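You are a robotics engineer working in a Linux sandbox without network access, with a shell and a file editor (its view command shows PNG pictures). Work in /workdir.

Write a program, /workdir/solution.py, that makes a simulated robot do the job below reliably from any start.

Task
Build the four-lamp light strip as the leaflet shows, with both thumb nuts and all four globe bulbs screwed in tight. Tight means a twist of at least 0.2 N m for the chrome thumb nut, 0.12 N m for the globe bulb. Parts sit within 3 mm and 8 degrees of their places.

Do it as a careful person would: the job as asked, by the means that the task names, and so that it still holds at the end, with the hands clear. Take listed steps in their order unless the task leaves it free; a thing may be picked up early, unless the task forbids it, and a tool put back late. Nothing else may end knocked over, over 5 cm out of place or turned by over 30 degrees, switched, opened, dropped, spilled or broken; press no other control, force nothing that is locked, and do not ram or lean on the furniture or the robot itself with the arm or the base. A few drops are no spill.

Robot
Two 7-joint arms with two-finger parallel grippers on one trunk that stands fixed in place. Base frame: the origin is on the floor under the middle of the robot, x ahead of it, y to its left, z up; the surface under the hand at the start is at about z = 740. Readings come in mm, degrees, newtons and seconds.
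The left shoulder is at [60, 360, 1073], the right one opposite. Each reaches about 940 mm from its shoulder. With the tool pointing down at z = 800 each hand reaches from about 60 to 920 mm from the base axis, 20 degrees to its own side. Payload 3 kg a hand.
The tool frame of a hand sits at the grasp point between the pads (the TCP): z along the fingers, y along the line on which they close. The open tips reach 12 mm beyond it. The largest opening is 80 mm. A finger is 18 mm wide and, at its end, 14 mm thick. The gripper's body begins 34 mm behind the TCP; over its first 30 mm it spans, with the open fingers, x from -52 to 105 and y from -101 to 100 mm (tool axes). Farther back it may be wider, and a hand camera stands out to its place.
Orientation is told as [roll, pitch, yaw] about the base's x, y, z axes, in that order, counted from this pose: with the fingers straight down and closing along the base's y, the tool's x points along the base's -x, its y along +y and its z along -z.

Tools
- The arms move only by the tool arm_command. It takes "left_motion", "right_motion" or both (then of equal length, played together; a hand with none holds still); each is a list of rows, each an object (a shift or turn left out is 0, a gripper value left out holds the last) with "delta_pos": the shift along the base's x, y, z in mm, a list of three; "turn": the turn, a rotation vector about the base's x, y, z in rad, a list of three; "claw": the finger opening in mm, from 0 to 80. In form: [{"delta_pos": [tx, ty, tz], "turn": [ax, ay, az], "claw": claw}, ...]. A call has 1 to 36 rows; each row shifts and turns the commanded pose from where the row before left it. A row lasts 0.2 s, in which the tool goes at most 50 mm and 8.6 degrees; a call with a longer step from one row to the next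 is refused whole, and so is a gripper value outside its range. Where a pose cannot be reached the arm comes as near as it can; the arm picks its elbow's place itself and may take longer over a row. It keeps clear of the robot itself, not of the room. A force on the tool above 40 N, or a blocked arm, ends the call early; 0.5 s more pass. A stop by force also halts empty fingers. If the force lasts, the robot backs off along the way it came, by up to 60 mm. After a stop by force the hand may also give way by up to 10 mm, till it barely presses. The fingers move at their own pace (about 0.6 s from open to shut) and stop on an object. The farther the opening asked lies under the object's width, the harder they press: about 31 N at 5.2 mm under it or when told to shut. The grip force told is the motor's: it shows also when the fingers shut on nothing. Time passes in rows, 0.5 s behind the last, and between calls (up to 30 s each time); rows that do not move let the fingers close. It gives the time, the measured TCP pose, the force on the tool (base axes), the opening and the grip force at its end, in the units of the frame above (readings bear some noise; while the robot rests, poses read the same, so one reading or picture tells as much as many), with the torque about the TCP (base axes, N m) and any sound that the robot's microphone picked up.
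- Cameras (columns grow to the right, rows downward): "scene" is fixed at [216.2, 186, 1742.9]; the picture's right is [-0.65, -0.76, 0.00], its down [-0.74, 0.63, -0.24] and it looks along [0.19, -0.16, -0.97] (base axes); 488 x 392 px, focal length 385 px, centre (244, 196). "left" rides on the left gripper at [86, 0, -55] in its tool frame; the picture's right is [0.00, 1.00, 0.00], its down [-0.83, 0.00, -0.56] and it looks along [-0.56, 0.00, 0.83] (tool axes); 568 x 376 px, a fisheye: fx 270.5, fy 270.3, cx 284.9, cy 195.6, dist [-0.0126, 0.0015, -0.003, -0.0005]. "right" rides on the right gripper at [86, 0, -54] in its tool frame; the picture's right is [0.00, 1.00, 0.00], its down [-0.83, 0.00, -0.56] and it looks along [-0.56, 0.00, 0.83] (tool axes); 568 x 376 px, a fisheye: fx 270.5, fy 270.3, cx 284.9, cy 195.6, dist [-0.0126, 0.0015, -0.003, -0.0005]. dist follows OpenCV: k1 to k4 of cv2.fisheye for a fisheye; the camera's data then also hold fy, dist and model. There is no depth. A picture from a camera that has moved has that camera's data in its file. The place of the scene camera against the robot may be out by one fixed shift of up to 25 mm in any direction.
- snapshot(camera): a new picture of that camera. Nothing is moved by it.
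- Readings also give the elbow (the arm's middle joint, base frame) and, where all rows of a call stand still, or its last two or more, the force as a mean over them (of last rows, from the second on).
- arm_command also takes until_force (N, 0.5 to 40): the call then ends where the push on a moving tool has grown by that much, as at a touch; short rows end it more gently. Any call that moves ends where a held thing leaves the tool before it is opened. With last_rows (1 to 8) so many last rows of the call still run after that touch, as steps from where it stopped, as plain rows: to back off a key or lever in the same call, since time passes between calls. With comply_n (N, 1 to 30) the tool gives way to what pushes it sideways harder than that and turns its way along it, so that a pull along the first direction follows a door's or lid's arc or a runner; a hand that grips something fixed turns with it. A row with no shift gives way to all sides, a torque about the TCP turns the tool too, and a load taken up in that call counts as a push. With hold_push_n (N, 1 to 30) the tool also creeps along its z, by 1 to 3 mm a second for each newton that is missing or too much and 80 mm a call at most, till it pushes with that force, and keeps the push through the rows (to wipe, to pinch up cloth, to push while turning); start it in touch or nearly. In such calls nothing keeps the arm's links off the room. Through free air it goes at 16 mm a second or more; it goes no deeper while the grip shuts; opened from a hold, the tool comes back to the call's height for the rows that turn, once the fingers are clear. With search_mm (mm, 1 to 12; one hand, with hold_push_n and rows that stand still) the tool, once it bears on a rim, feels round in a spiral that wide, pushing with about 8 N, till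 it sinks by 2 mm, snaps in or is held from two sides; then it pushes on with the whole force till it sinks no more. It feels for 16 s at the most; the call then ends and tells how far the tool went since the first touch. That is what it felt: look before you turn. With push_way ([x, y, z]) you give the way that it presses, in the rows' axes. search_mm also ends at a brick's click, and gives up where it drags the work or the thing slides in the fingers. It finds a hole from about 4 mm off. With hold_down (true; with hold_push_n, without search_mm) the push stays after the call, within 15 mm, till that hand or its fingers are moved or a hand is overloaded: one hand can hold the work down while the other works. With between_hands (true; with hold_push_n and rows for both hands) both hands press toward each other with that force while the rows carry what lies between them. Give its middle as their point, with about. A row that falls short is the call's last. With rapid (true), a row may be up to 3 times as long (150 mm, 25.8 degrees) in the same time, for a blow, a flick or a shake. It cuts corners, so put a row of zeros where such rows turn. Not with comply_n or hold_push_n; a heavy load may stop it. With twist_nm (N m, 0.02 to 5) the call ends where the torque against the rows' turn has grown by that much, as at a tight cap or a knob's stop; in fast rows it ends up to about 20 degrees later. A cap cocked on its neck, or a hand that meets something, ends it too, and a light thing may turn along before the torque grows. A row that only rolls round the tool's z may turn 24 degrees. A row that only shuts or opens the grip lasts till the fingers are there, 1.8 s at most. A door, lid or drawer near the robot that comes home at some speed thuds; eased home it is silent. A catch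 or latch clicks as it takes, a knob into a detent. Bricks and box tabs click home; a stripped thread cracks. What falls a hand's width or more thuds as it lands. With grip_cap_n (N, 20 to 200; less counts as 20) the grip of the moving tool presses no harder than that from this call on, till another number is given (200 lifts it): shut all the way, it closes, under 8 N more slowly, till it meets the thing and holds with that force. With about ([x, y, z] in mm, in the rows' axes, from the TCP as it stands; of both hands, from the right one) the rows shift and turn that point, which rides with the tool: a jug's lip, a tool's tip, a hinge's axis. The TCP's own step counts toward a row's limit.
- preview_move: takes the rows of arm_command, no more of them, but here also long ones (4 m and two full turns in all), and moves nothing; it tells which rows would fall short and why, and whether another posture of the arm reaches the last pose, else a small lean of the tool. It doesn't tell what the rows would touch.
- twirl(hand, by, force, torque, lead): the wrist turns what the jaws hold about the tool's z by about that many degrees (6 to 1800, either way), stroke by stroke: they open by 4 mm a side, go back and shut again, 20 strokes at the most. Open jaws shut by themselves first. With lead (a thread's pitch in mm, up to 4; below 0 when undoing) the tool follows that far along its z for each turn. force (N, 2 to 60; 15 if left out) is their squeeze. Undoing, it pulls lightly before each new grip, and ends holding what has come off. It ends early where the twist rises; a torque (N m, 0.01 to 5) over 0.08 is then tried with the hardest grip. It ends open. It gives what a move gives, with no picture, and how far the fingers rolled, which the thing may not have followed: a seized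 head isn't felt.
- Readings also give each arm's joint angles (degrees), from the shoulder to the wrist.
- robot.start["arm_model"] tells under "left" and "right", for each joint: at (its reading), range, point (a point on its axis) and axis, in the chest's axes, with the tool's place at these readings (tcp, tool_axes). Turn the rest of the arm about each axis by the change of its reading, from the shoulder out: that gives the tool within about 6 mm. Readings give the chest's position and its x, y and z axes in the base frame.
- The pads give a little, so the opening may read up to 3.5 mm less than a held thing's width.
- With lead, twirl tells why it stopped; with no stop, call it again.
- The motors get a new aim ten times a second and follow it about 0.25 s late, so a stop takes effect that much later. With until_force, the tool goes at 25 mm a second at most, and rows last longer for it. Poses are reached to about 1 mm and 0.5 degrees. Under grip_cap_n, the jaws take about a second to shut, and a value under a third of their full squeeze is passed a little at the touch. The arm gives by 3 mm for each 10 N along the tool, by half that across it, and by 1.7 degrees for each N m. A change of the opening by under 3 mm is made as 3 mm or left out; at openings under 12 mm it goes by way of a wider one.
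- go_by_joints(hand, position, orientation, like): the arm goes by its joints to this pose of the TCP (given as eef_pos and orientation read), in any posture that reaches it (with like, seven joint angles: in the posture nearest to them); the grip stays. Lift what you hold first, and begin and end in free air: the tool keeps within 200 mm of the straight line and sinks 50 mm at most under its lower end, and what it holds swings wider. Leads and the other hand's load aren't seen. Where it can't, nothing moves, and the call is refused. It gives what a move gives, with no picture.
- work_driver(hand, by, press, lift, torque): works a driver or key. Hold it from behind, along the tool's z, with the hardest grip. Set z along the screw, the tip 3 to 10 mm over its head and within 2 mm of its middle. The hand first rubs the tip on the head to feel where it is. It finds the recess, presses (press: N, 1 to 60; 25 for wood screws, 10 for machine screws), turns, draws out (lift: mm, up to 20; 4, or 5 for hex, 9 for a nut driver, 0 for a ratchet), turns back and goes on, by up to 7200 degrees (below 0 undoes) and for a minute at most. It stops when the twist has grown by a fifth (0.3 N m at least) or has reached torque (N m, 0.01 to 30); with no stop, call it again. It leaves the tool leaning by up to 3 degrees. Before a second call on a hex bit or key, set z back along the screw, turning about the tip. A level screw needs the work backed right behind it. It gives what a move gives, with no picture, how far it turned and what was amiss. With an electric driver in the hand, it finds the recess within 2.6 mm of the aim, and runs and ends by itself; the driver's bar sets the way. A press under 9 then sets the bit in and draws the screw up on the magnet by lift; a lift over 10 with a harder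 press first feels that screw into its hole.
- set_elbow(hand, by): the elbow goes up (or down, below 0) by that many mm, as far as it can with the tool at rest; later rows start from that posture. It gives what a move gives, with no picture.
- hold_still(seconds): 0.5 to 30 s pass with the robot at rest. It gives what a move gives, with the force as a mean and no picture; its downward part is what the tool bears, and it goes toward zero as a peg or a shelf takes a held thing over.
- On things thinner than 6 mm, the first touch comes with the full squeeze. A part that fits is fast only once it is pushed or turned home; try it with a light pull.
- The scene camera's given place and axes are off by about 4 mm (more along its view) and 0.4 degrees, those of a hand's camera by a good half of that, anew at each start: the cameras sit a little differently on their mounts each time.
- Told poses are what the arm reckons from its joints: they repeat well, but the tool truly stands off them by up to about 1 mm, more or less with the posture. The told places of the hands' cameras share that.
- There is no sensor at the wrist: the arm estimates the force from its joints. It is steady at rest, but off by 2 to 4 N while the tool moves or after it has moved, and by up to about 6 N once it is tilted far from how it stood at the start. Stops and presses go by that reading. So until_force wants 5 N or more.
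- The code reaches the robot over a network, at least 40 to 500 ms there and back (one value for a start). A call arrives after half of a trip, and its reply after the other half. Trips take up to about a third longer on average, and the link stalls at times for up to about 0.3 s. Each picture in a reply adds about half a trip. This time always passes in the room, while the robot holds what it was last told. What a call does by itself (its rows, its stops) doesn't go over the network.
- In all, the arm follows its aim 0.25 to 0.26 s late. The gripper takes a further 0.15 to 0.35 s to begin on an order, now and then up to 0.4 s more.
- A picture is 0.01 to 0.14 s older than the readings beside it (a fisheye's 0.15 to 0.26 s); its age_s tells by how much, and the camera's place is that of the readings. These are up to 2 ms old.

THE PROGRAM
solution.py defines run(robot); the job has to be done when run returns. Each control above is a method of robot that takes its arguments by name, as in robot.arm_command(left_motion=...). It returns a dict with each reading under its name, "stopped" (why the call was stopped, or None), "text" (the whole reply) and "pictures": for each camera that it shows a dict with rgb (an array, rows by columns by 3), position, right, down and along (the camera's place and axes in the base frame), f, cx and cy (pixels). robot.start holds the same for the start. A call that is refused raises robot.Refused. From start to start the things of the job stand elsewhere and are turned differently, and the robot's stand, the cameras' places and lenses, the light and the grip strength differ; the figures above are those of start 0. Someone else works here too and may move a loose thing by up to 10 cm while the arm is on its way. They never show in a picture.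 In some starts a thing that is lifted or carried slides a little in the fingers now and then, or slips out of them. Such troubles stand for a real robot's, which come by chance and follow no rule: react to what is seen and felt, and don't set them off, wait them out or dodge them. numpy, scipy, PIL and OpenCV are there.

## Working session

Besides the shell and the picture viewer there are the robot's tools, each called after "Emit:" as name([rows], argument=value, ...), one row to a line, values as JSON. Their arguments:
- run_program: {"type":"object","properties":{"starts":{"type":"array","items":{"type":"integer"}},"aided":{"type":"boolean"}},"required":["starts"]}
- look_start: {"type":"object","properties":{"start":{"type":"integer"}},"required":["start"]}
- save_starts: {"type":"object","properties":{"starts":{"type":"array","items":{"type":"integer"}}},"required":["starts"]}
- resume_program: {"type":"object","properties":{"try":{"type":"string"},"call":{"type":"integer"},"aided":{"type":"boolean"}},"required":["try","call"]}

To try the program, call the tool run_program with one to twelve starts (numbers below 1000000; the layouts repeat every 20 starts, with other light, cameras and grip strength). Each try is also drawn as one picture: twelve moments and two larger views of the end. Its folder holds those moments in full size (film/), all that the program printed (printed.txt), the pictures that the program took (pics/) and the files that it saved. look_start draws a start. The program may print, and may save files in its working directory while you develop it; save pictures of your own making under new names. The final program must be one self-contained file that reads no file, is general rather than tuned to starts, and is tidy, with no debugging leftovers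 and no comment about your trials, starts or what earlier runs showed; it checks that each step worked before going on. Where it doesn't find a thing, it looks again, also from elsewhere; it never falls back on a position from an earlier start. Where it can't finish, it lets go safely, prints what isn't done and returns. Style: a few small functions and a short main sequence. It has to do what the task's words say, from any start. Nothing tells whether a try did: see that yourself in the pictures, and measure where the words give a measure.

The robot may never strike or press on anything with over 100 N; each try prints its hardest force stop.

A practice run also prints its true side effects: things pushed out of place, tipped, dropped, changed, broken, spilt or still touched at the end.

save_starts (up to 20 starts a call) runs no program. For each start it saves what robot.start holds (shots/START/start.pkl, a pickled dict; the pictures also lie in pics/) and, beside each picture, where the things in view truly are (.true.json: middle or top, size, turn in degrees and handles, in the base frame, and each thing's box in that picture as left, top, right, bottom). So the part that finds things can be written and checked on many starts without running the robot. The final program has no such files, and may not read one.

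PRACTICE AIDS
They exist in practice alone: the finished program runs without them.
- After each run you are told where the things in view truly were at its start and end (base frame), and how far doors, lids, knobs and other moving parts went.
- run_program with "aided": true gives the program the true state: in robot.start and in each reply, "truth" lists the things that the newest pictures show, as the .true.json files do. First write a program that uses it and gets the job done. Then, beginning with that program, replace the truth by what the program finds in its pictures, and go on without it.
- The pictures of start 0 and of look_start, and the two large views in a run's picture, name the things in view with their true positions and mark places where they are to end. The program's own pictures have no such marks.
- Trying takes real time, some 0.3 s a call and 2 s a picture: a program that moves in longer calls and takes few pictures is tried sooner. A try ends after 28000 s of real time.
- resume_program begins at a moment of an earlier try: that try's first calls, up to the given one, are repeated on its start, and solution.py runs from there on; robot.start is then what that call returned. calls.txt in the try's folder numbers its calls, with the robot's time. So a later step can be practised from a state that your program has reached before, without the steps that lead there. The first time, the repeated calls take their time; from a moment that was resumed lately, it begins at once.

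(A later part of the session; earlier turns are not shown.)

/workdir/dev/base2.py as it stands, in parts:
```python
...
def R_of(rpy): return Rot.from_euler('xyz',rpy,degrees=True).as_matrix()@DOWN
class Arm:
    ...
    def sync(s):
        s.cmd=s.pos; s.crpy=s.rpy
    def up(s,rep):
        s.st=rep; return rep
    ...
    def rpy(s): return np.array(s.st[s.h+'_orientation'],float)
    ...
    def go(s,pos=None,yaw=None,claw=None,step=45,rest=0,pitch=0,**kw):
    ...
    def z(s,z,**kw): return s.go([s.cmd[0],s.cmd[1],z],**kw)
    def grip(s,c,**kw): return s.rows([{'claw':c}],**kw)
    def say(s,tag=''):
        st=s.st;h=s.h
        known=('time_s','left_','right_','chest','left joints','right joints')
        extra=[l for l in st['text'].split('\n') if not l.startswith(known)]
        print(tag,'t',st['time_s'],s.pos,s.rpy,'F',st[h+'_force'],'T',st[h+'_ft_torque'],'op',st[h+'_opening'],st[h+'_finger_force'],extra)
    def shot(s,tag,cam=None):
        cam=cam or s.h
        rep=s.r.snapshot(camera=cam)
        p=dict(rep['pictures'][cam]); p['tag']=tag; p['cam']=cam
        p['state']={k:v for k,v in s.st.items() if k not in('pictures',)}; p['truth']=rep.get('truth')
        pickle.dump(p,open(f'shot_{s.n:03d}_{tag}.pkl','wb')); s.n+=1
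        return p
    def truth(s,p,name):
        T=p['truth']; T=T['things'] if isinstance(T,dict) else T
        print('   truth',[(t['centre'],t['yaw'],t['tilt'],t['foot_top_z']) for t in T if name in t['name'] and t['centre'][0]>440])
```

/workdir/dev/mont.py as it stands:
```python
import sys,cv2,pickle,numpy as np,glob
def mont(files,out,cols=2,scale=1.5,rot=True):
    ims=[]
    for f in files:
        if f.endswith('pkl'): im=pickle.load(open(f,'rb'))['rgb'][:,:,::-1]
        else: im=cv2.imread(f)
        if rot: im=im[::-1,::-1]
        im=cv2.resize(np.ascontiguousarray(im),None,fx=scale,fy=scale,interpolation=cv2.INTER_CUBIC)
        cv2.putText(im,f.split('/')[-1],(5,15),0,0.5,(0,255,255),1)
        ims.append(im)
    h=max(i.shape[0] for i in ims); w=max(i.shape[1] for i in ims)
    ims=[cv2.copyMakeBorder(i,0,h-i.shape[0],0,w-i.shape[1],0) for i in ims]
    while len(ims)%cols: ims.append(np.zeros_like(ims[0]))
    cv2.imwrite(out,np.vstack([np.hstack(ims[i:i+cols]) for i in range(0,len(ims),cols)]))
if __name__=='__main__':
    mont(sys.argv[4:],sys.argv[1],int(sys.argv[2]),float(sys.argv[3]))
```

```bash
cd /workdir; cat > dev/e6.py <<'EOF'
BX,BY=485,50
def run(robot):
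    A=Arm(robot,'left')
    for (x,y,yaw),off in zip([(397,155,0),(397,222,90)],[52.5,157.5]):
        A.go([x,y,870],yaw,claw=55); A.shot('sl_above')
        A.z(772,step=20); A.grip(0); A.say('grip'); A.shot('sl_grip')
        A.z(860,step=20); A.say('lift')
        A.go([BX,BY+off,860]); A.z(830); A.say('hover'); A.shot('sl_hover')
        A.z(792,step=3,until_force=6); A.say('down')
        A.grip(50); A.z(860); A.truth(A.shot('sl_done'),'sleeve')
    for (x,y,yaw),off in zip([(419,295,0)],[157.5]):
        A.z(900)
        A.go([x,y,900],yaw,claw=72); A.shot('b_above')
        A.z(802,step=20); A.grip(0); A.say('grip'); A.shot('b_grip')
        A.z(880,step=20); A.say('lift')
        A.go([BX,BY+off,880]); A.z(865); A.say('hover'); A.shot('b_hover')
        A.z(825,step=3,until_force=6); A.say('down'); A.truth(A.shot('b_on'),'bulb')
        for k in range(6):
            A.up(robot.twirl(hand='left',by=360,force=15,torque=0.2,lead=2.8)); A.say('twirl'); A.truth(A.shot('b_tw'),'bulb')
            if A.st['stopped']: break
        A.sync(); A.grip(70); A.z(920); A.truth(A.shot('b_done'),'bulb')
EOF
cat dev/base2.py dev/e6.py > solution.py
```

```text
(no output)
```

Emit:
resume_program(try="runs/006_start0", call=92, aided=true)

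```text
start 0: the program ran to its end; ended at 248 s after 47 calls; force stops 0; side effects: none; picture: runs/008_start0/film.png
truly, at the start (base frame, mm): porcelain lampholder middle [333.0, 220.0, 775.0], turned -90.0 degrees; brass lamp sleeve middle [397.0, 222.0, 764.0], turned -90.0 degrees; porcelain lampholder middle [333.0, 155.0, 775.0], turned -90.0 degrees; brass lamp sleeve middle [397.0, 155.0, 764.0], turned -90.0 degrees; porcelain lampholder middle [333.0, -55.0, 775.0], turned -90.0 degrees; brass lamp sleeve middle [397.0, -55.0, 764.0], turned -90.0 degrees; porcelain lampholder middle [333.0, -120.0, 775.0], turned -90.0 degrees; brass lamp sleeve middle [397.0, -122.0, 764.0], turned -90.0 degrees; black spacer middle [333.0, 85.0, 762.0], turned -90.0 degrees; black spacer middle [333.0, 15.0, 762.0], turned -90.0 degrees; chrome lamp cover middle [573.0, 50.0, 762.0], turned -90.0 degrees; chrome thumb nut middle [397.0, 85.0, 761.0], turned -90.0 degrees; chrome thumb nut middle [397.0, 15.0, 761.0], turned -90.0 degrees; globe bulb middle [335.0, 295.0, 789.0], turned -90.0 degrees; globe bulb middle [419.0, 295.0, 789.0], turned -90.0 degrees; globe bulb middle [335.0, -195.0, 789.0], turned -90.0 degrees
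truly, at the end (base frame, mm): porcelain lampholder middle [485.0, 207.0, 779.0], turned -91.0 degrees; brass lamp sleeve middle [485.0, 207.0, 791.0], turned -90.0 degrees; porcelain lampholder middle [485.0, 103.0, 779.0], turned -90.0 degrees; brass lamp sleeve middle [485.0, 102.0, 791.0], turned -90.0 degrees; porcelain lampholder middle [486.0, -3.0, 779.0], turned -90.0 degrees; brass lamp sleeve middle [397.0, -55.0, 764.0], turned -90.0 degrees; porcelain lampholder middle [485.0, -108.0, 779.0], turned -90.0 degrees; brass lamp sleeve middle [397.0, -122.0, 764.0], turned -90.0 degrees; chrome lamp cover middle [485.0, 50.0, 768.0], turned -90.0 degrees; chrome thumb nut middle [397.0, 85.0, 761.0], turned -90.0 degrees; chrome thumb nut middle [397.0, 15.0, 761.0], turned -90.0 degrees; globe bulb middle [335.0, 295.0, 789.0], turned -90.0 degrees; globe bulb middle [485.0, 207.0, 820.0], turned -91.0 degrees; globe bulb middle [335.0, -195.0, 789.0], turned -90.0 degrees; globe bulb middle [419.0, -195.0, 789.0], turned -90.0 degrees; lamp back pan middle [485.0, 50.0, 772.0], turned -90.0 degrees
1] F [0.5, 0.3, -1.1] T [-0.08, 0.18, -0.01] op 33.2 30.7 []
down t 121.9 [485.8 101.6 799.5] [-0.2  0.1 -0.1] F [0.6, -0.3, 0.2] T [0.09, 0.21, 0.05] op 33.2 30.8 ["stopped in row 13 (left hand): the force on the tool changed by as much as was asked; the commanded pose now lies on the row's line, as far along as the tool got"]
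   truth [([485.0, 102.0, 791.0], -90.0, 0, [779.0, 802.0])]
grip t 131.0 [396.8 222.  771.1] [ 0.3  0.  89.9] F [0.3, 0.5, -1.3] T [-0.01, 0.14, 0.14] op 33.4 30.9 []
lift t 132.8 [396.6 222.1 859.8] [ 0.3  0.  89.9] F [-0.1, 0.2, -1.9] T [-0.04, 0.11, 0.01] op 33.4 31.5 []
hover t 134.8 [484.9 207.2 829.3] [ 0.2 -0.2 90. ] F [0.0, 0.3, -0.4] T [-0.04, 0.12, 0.0] op 33.4 31.4 []
down t 138.1 [484.9 207.5 797.9] [ 0.2 -0.2 90. ] F [0.3, 0.8, 0.4] T [-0.11, 0.11, 0.08] op 33.4 30.5 ["stopped in row 13 (left hand): the force on the tool changed by as much as was asked; the commanded pose now lies on the row's line, as far along as the tool got"]
   truth [([485.0, 207.0, 791.0], -90.0, 0, [779.0, 802.0]), ([485.0, 102.0, 791.0], -90.0, 0, [779.0, 802.0])]
grip t 149.0 [418.8 294.9 801.9] [-0.3  0.2  0.3] F [1.6, 0.3, -1.1] T [0.04, 0.33, 0.02] op 48.8 31.0 []
lift t 150.5 [418.7 295.2 879.4] [-0.3  0.2  0.3] F [-0.3, -0.3, -0.5] T [0.14, 0.09, 0.0] op 48.8 30.8 []
hover t 152.6 [484.7 207.1 865.4] [-0.3  0.1  0.3] F [0.0, 0.1, -0.6] T [0.05, 0.06, 0.13] op 48.8 30.8 []
down t 155.3 [485.1 207.1 841.8] [-0.2  0.1  0.3] F [0.3, 1.7, 0.4] T [-0.14, 0.05, 0.11] op 48.8 30.8 ["stopped in row 10 (left hand): the force on the tool changed by as much as was asked; the commanded pose now lies on the row's line, as far along as the tool got"]
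   truth [([485.0, 207.0, 829.0], -90.0, 0, [791.0, 867.0])]
twirl t 175.9 [484.9 206.9 838.8] [  -0.1   -0.3 -179.8] F [0.5, 0.8, -1.0] T [0.11, 0.16, 0.06] op 73.8 0.1 ['fingers rolled: 360.0', 'strokes: 3']
   truth [([485.0, 207.0, 826.0], -90.0, 0, [789.0, 864.0])]
twirl t 206.8 [485.1 207.5 836.8] [  -0.2   -0.4 -179.6] F [1.0, 0.3, -0.7] T [-0.04, 0.2, 0.03] op 73.8 0.1 ['fingers rolled: 360.0', 'strokes: 3']
   truth [([485.0, 207.0, 823.0], -89.0, 0, [786.0, 861.0])]
twirl t 245.6 [485.5 207.  835. ] [  -0.4    0.2 -122.2] F [0.3, -1.3, -0.2] T [0.15, 0.15, 0.06] op 73.8 0.0 ['fingers rolled: 320.0', 'strokes: 4', 'stopped: the twist at the wrist rose to the torque asked for']
   truth [([485.0, 207.0, 820.0], -91.0, 0, [783.0, 858.0])]
   truth [([485.0, 207.0, 820.0], -91.0, 0, [783.0, 858.0])]
```

```bash
cd /workdir; cat runs/008*/printed.txt | head -12; python3 dev/mont.py tmp/a.png 3 1.15 runs/006_start0/shot_00[0-3]*.pkl runs/006_start0/shot_01[6-9]*.pkl runs/006_start0/shot_02[4-7]*.pkl; python3 dev/mont.py tmp/b.png 3 1.15 runs/007_start0/shot_00[0189]*.pkl runs/008_start0/shot_00[0-289]*.pkl runs/008_start0/shot_01[01]*.pkl runs/008_start0/shot*b_done*.pkl
```

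```text
grip t 113.5 [398.  154.2 772.4] [-0.2  0.1 -0.1] F [0.5, 0.6, 0.4] T [0.04, 0.19, 0.13] op 33.2 30.9 []
lift t 115.2 [397.9 154.5 860.9] [-0.2  0.2  0. ] F [-0.1, -0.2, -0.7] T [-0.01, 0.07, 0.0] op 33.2 30.9 []
hover t 118.6 [485.6 102.  830.5] [-0.2  0.2 -0.1] F [0.5, 0.3, -1.1] T [-0.08, 0.18, -0.01] op 33.2 30.7 []
down t 121.9 [485.8 101.6 799.5] [-0.2  0.1 -0.1] F [0.6, -0.3, 0.2] T [0.09, 0.21, 0.05] op 33.2 30.8 ["stopped in row 13 (left hand): the force on the tool changed by as much as was asked; the commanded pose now lies on the row's line, as far along as the tool got"]
   truth [([485.0, 102.0, 791.0], -90.0, 0, [779.0, 802.0])]
grip t 131.0 [396.8 222.  771.1] [ 0.3  0.  89.9] F [0.3, 0.5, -1.3] T [-0.01, 0.14, 0.14] op 33.4 30.9 []
lift t 132.8 [396.6 222.1 859.8] [ 0.3  0.  89.9] F [-0.1, 0.2, -1.9] T [-0.04, 0.11, 0.01] op 33.4 31.5 []
hover t 134.8 [484.9 207.2 829.3] [ 0.2 -0.2 90. ] F [0.0, 0.3, -0.4] T [-0.04, 0.12, 0.0] op 33.4 31.4 []
down t 138.1 [484.9 207.5 797.9] [ 0.2 -0.2 90. ] F [0.3, 0.8, 0.4] T [-0.11, 0.11, 0.08] op 33.4 30.5 ["stopped in row 13 (left hand): the force on the tool changed by as much as was asked; the commanded pose now lies on the row's line, as far along as the tool got"]
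   truth [([485.0, 207.0, 791.0], -90.0, 0, [779.0, 802.0]), ([485.0, 102.0, 791.0], -90.0, 0, [779.0, 802.0])]
grip t 149.0 [418.8 294.9 801.9] [-0.3  0.2  0.3] F [1.6, 0.3, -1.1] T [0.04, 0.33, 0.02] op 48.8 31.0 []
lift t 150.5 [418.7 295.2 879.4] [-0.3  0.2  0.3] F [-0.3, -0.3, -0.5] T [0.14, 0.09, 0.0] op 48.8 30.8 []
```

View /workdir/tmp/a.png

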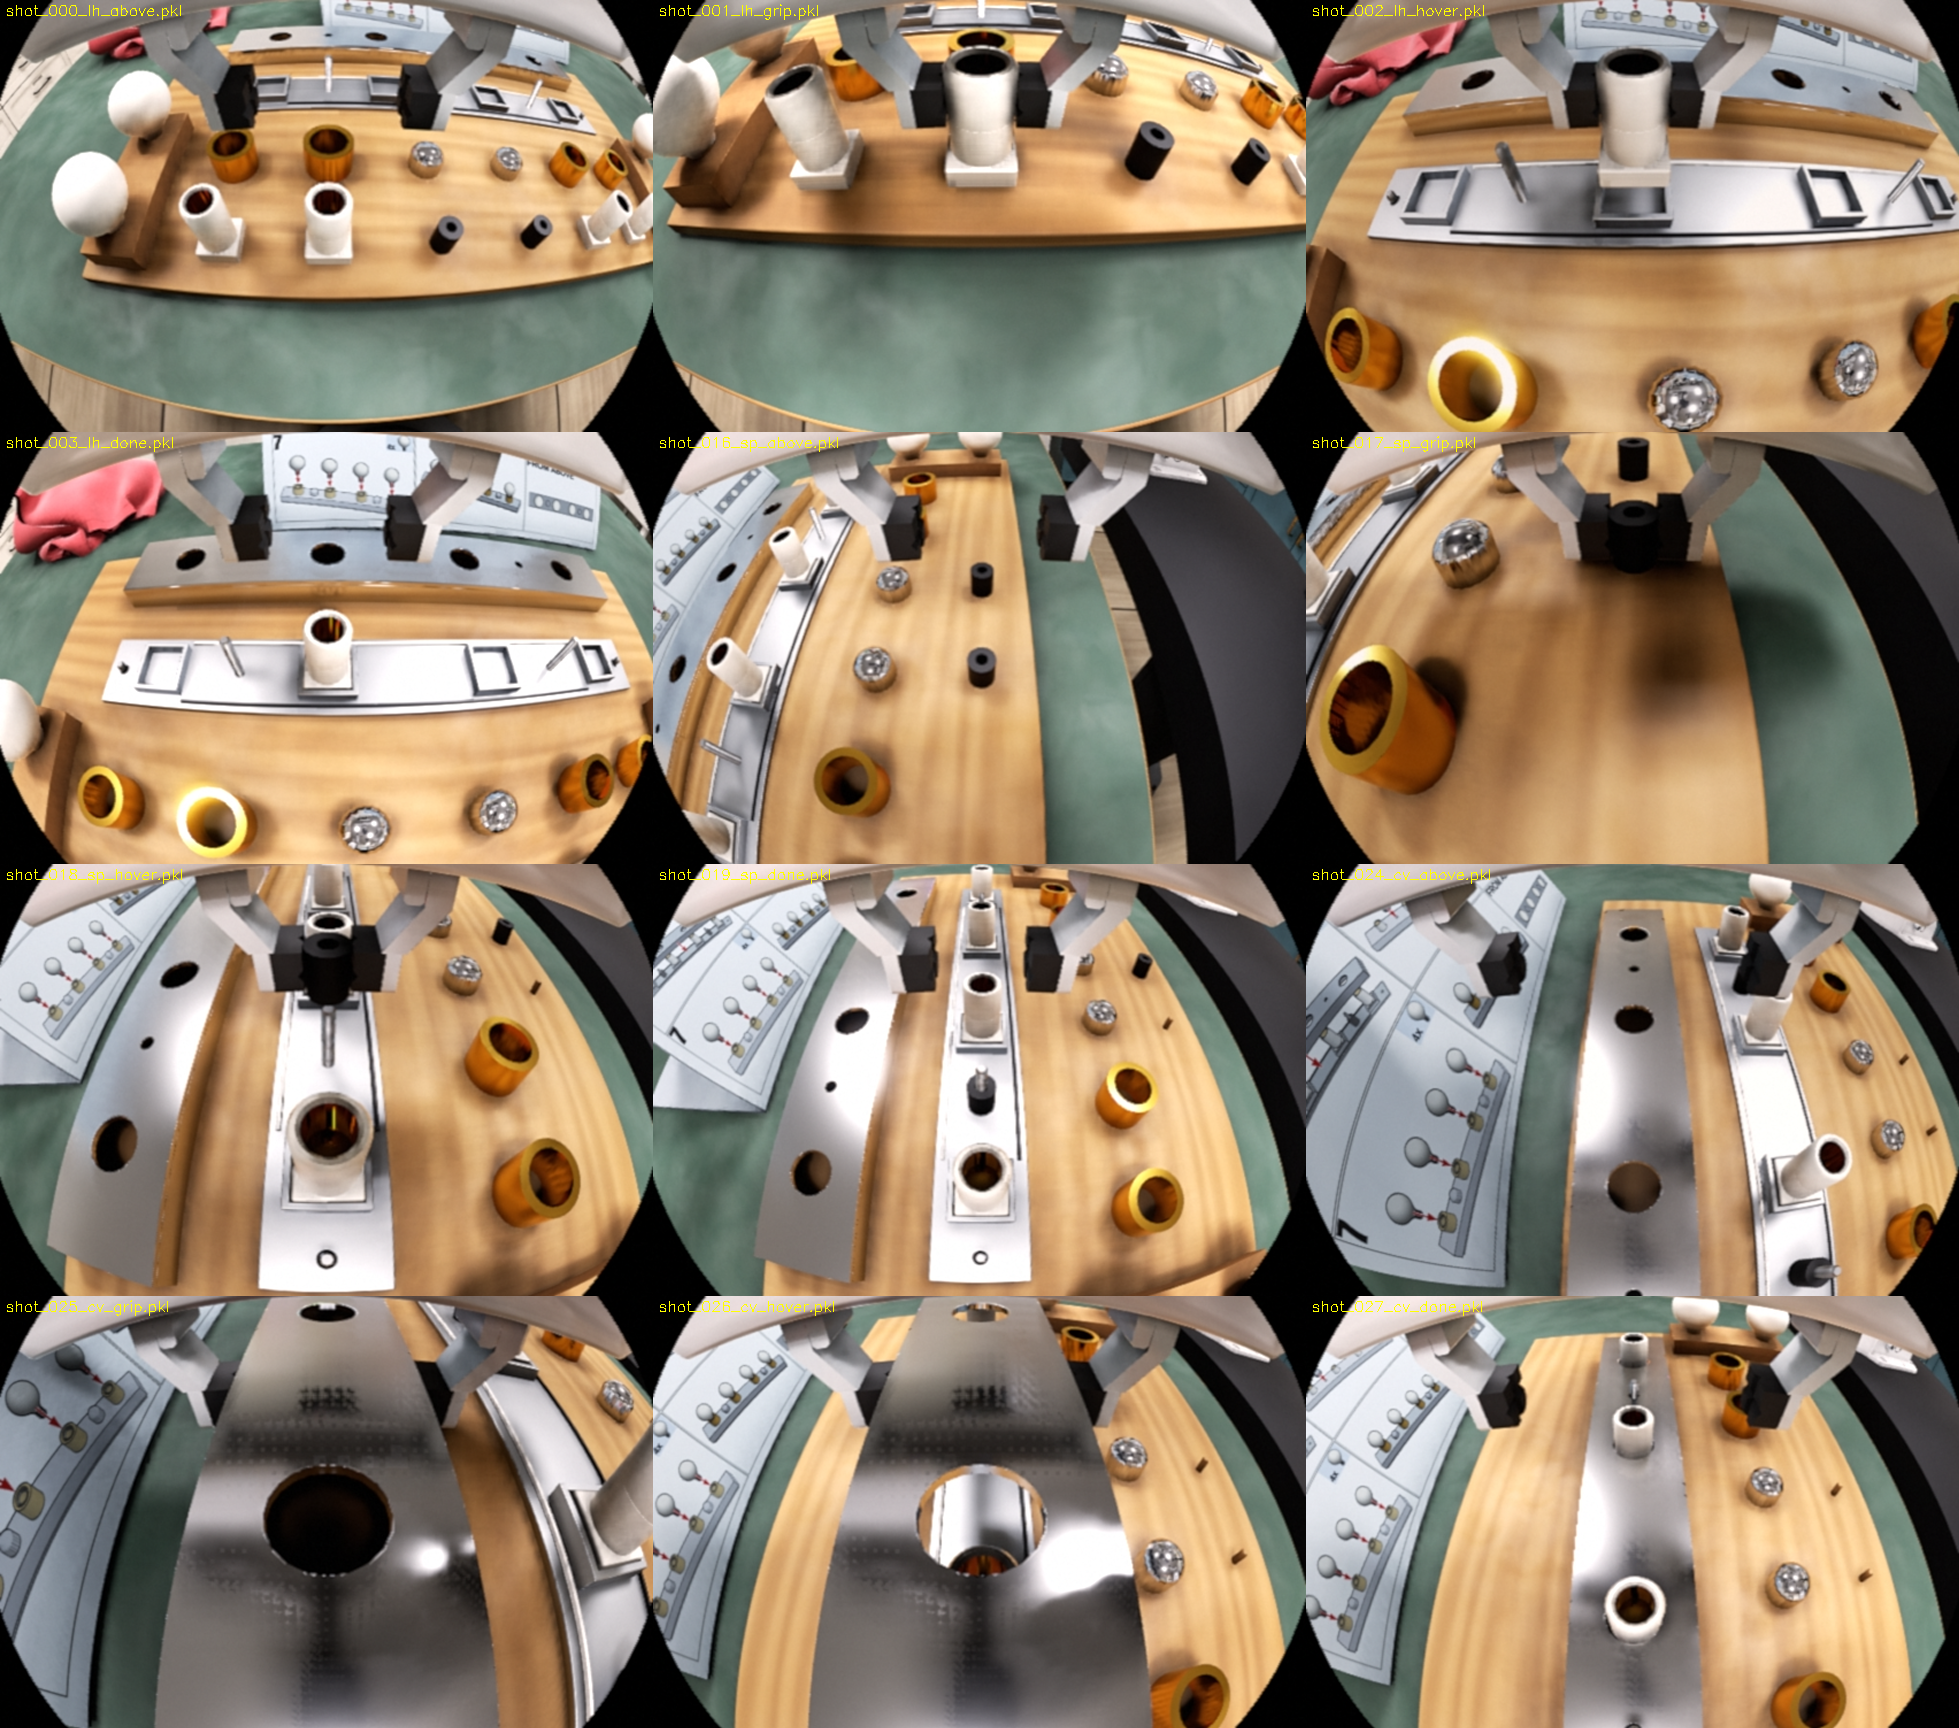

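View /workdir/tmp/b.png

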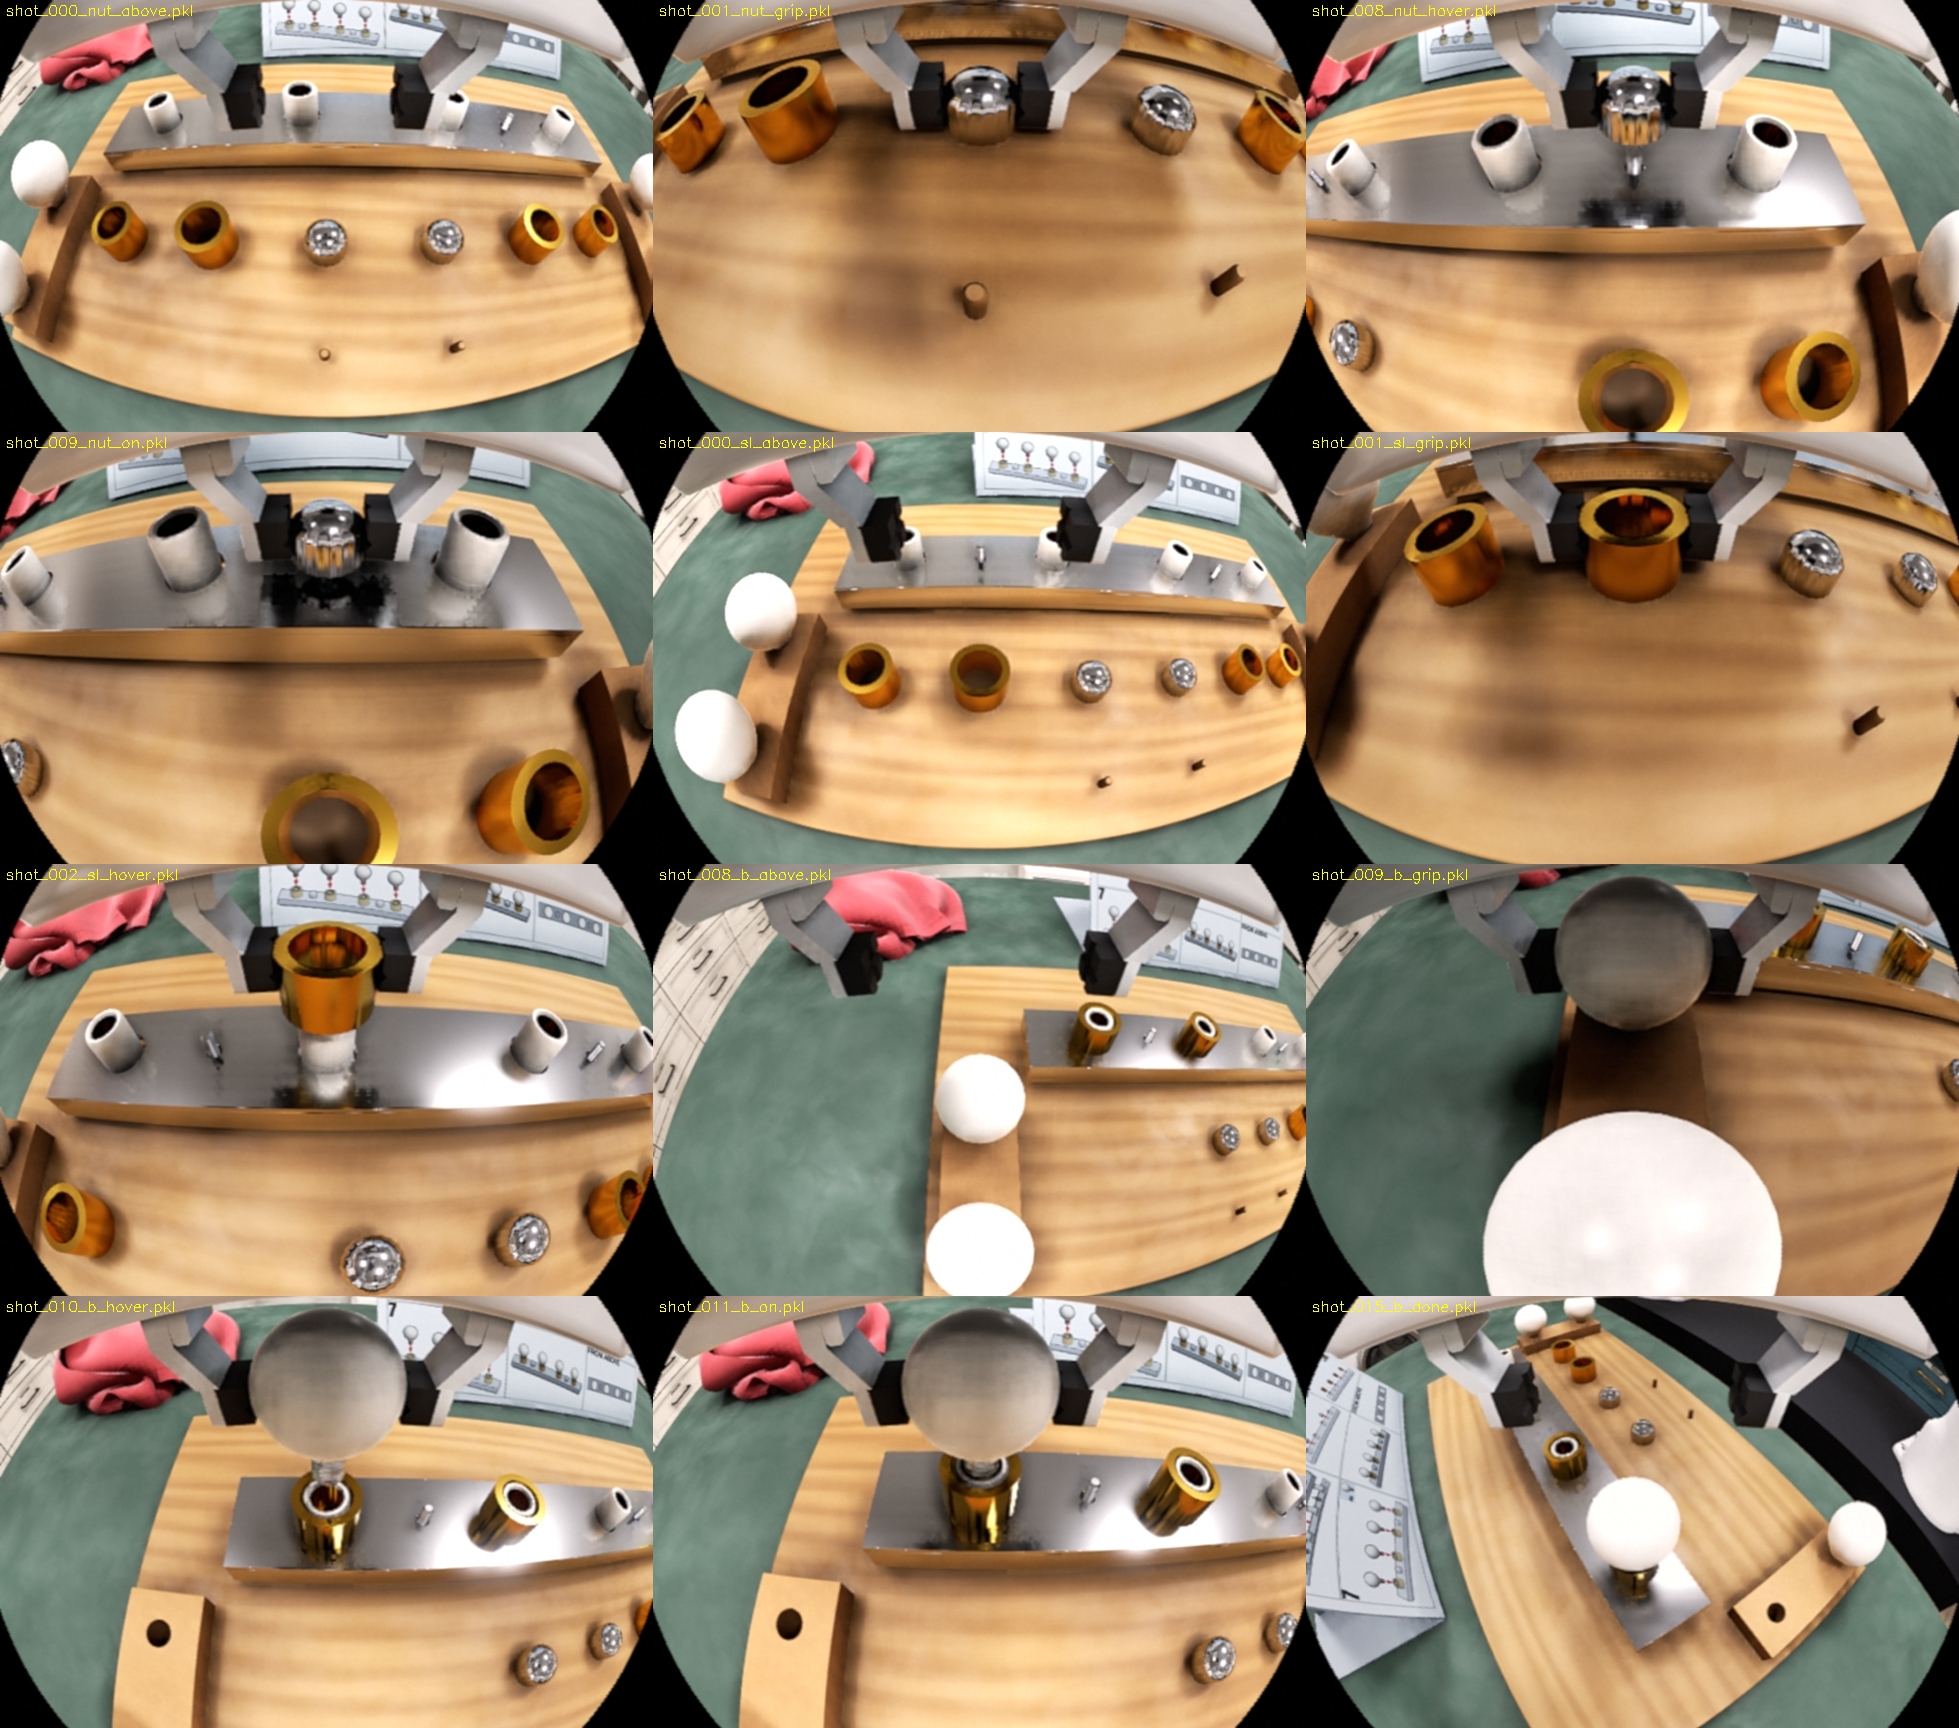

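```bash
cd /workdir; cat > dev/e7.py <<'EOF'
BX,BY=485,50
def things(p):
    T=p['truth']; return T['things'] if isinstance(T,dict) else T
def near(p,name,xy):
    T=[t for t in things(p) if name in t['name']]
    return min(T,key=lambda t:np.hypot(t['centre'][0]-xy[0],t['centre'][1]-xy[1])) if T else None
def rel(A,p,name,tag):
    t=near(p,name,A.pos)
    if t is None: print('  ',tag,'no truth'); return
    Rm=R_of(A.rpy)
    print('  ',tag,name,'t',A.st['time_s'],'rel',Rm.T@(np.array(t['centre'])-A.pos),'yaw',round(t['yaw']-A.rpy[2],1),'tilt',t['tilt'],'op',A.st['left_opening'],t['centre'])
    return t
def job(A,name,xy,yaw,off,zg,claw,zh,zend,zc):
    A.go([xy[0],xy[1],max(zg+70,zc)],yaw,claw=claw)
    for k in range(3):
        p=A.shot(name+'_above'); t=near(p,name,xy)
        if t is None or t['tilt']>5: print('SKIP',name,t); return
        if np.hypot(t['centre'][0]-xy[0],t['centre'][1]-xy[1])<1.5: break
        print('MOVED',name,xy,t,A.st['time_s']); xy=t['centre'][:2]; A.go([xy[0],xy[1],max(zg+70,zc)])
    A.z(zg+25); A.z(zg,step=5,until_force=8)
    if A.st['stopped']: A.say('BLOCKED'); A.z(zc); A.shot(name+'_blocked'); return
    A.grip(0)
    if A.st['left_opening']<5: A.say('EMPTY'); A.grip(claw); A.z(zc); print(things(A.shot(name+'_empty'))); return
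    for where,go in (('lift',lambda:A.z(zc,step=20)),('carry',lambda:A.go([BX,BY+off,zc],step=25))):
        go()
        if A.st['stopped']:
            A.say('LOST in '+where); A.grip(claw); A.z(zc); rel(A,A.shot(name+'_lost'),name,'lost'); return
    A.z(zh); t=rel(A,A.shot(name+'_hover'),name,'hover')
    A.z(zend-5,step=3,until_force=7); print('   down',A.pos[2]-zend)
    if A.pos[2]-zend>3: rel(A,A.shot(name+'_stuck'),name,'STUCK')
    A.grip(claw); A.z(zc)
def run(robot):
    A=Arm(robot,'left'); B=Arm(robot,'right')
    B.go([400,-420,1050],0)
    A.go([520,0,1100],0,pitch=22); A.shot('survey')
    for pos,yaw,pitch in [([485,50,900],0,0),([485,50,900],-90,0),([485,50,900],-180,0),([485,50,900],60,0),([500,50,900],0,25),([400,50,880],0,-10)]:
        A.go(pos,yaw,pitch=pitch); A.shot('cal')
    for (x,y,yaw),off in zip([(333,155,0),(333,220,45),(333,-55,0),(333,-120,-45)],[52.5,157.5,-52.5,-157.5]):
        job(A,'lampholder',(x,y),yaw,off,788,50,812,792,860)
    for (x,y,yaw),off in zip([(333,85,-90),(333,15,-90)],[105,-105]):
        job(A,'spacer',(x,y),yaw,off,768,40,822,772,850)
    job(A,'cover',(573,50),-90,0,768,80,826,774,840)
    A.shot('cover_done')
    for (x,y,yaw),off in zip([(397,85,0),(397,15,0)],[105,-105]):
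        job(A,'nut',(x,y),yaw,off,767,45,820,800,850)
    for (x,y,yaw),off in zip([(397,155,0),(397,222,85),(397,-55,0),(397,-122,-90)],[52.5,157.5,-52.5,-157.5]):
        job(A,'sleeve',(x,y),yaw,off,772,55,835,799,860)
    A.z(930)
    for (x,y,yaw),off in zip([(419,295,0),(335,295,0),(419,-195,0),(335,-195,0)],[52.5,157.5,-52.5,-157.5]):
        job(A,'bulb',(x,y),yaw,off,802,72,865,842,930)
    A.go([520,50,1050],0,pitch=22); A.shot('end')
EOF
cat dev/base2.py dev/e7.py > solution.py
```

```text
(no output)
```

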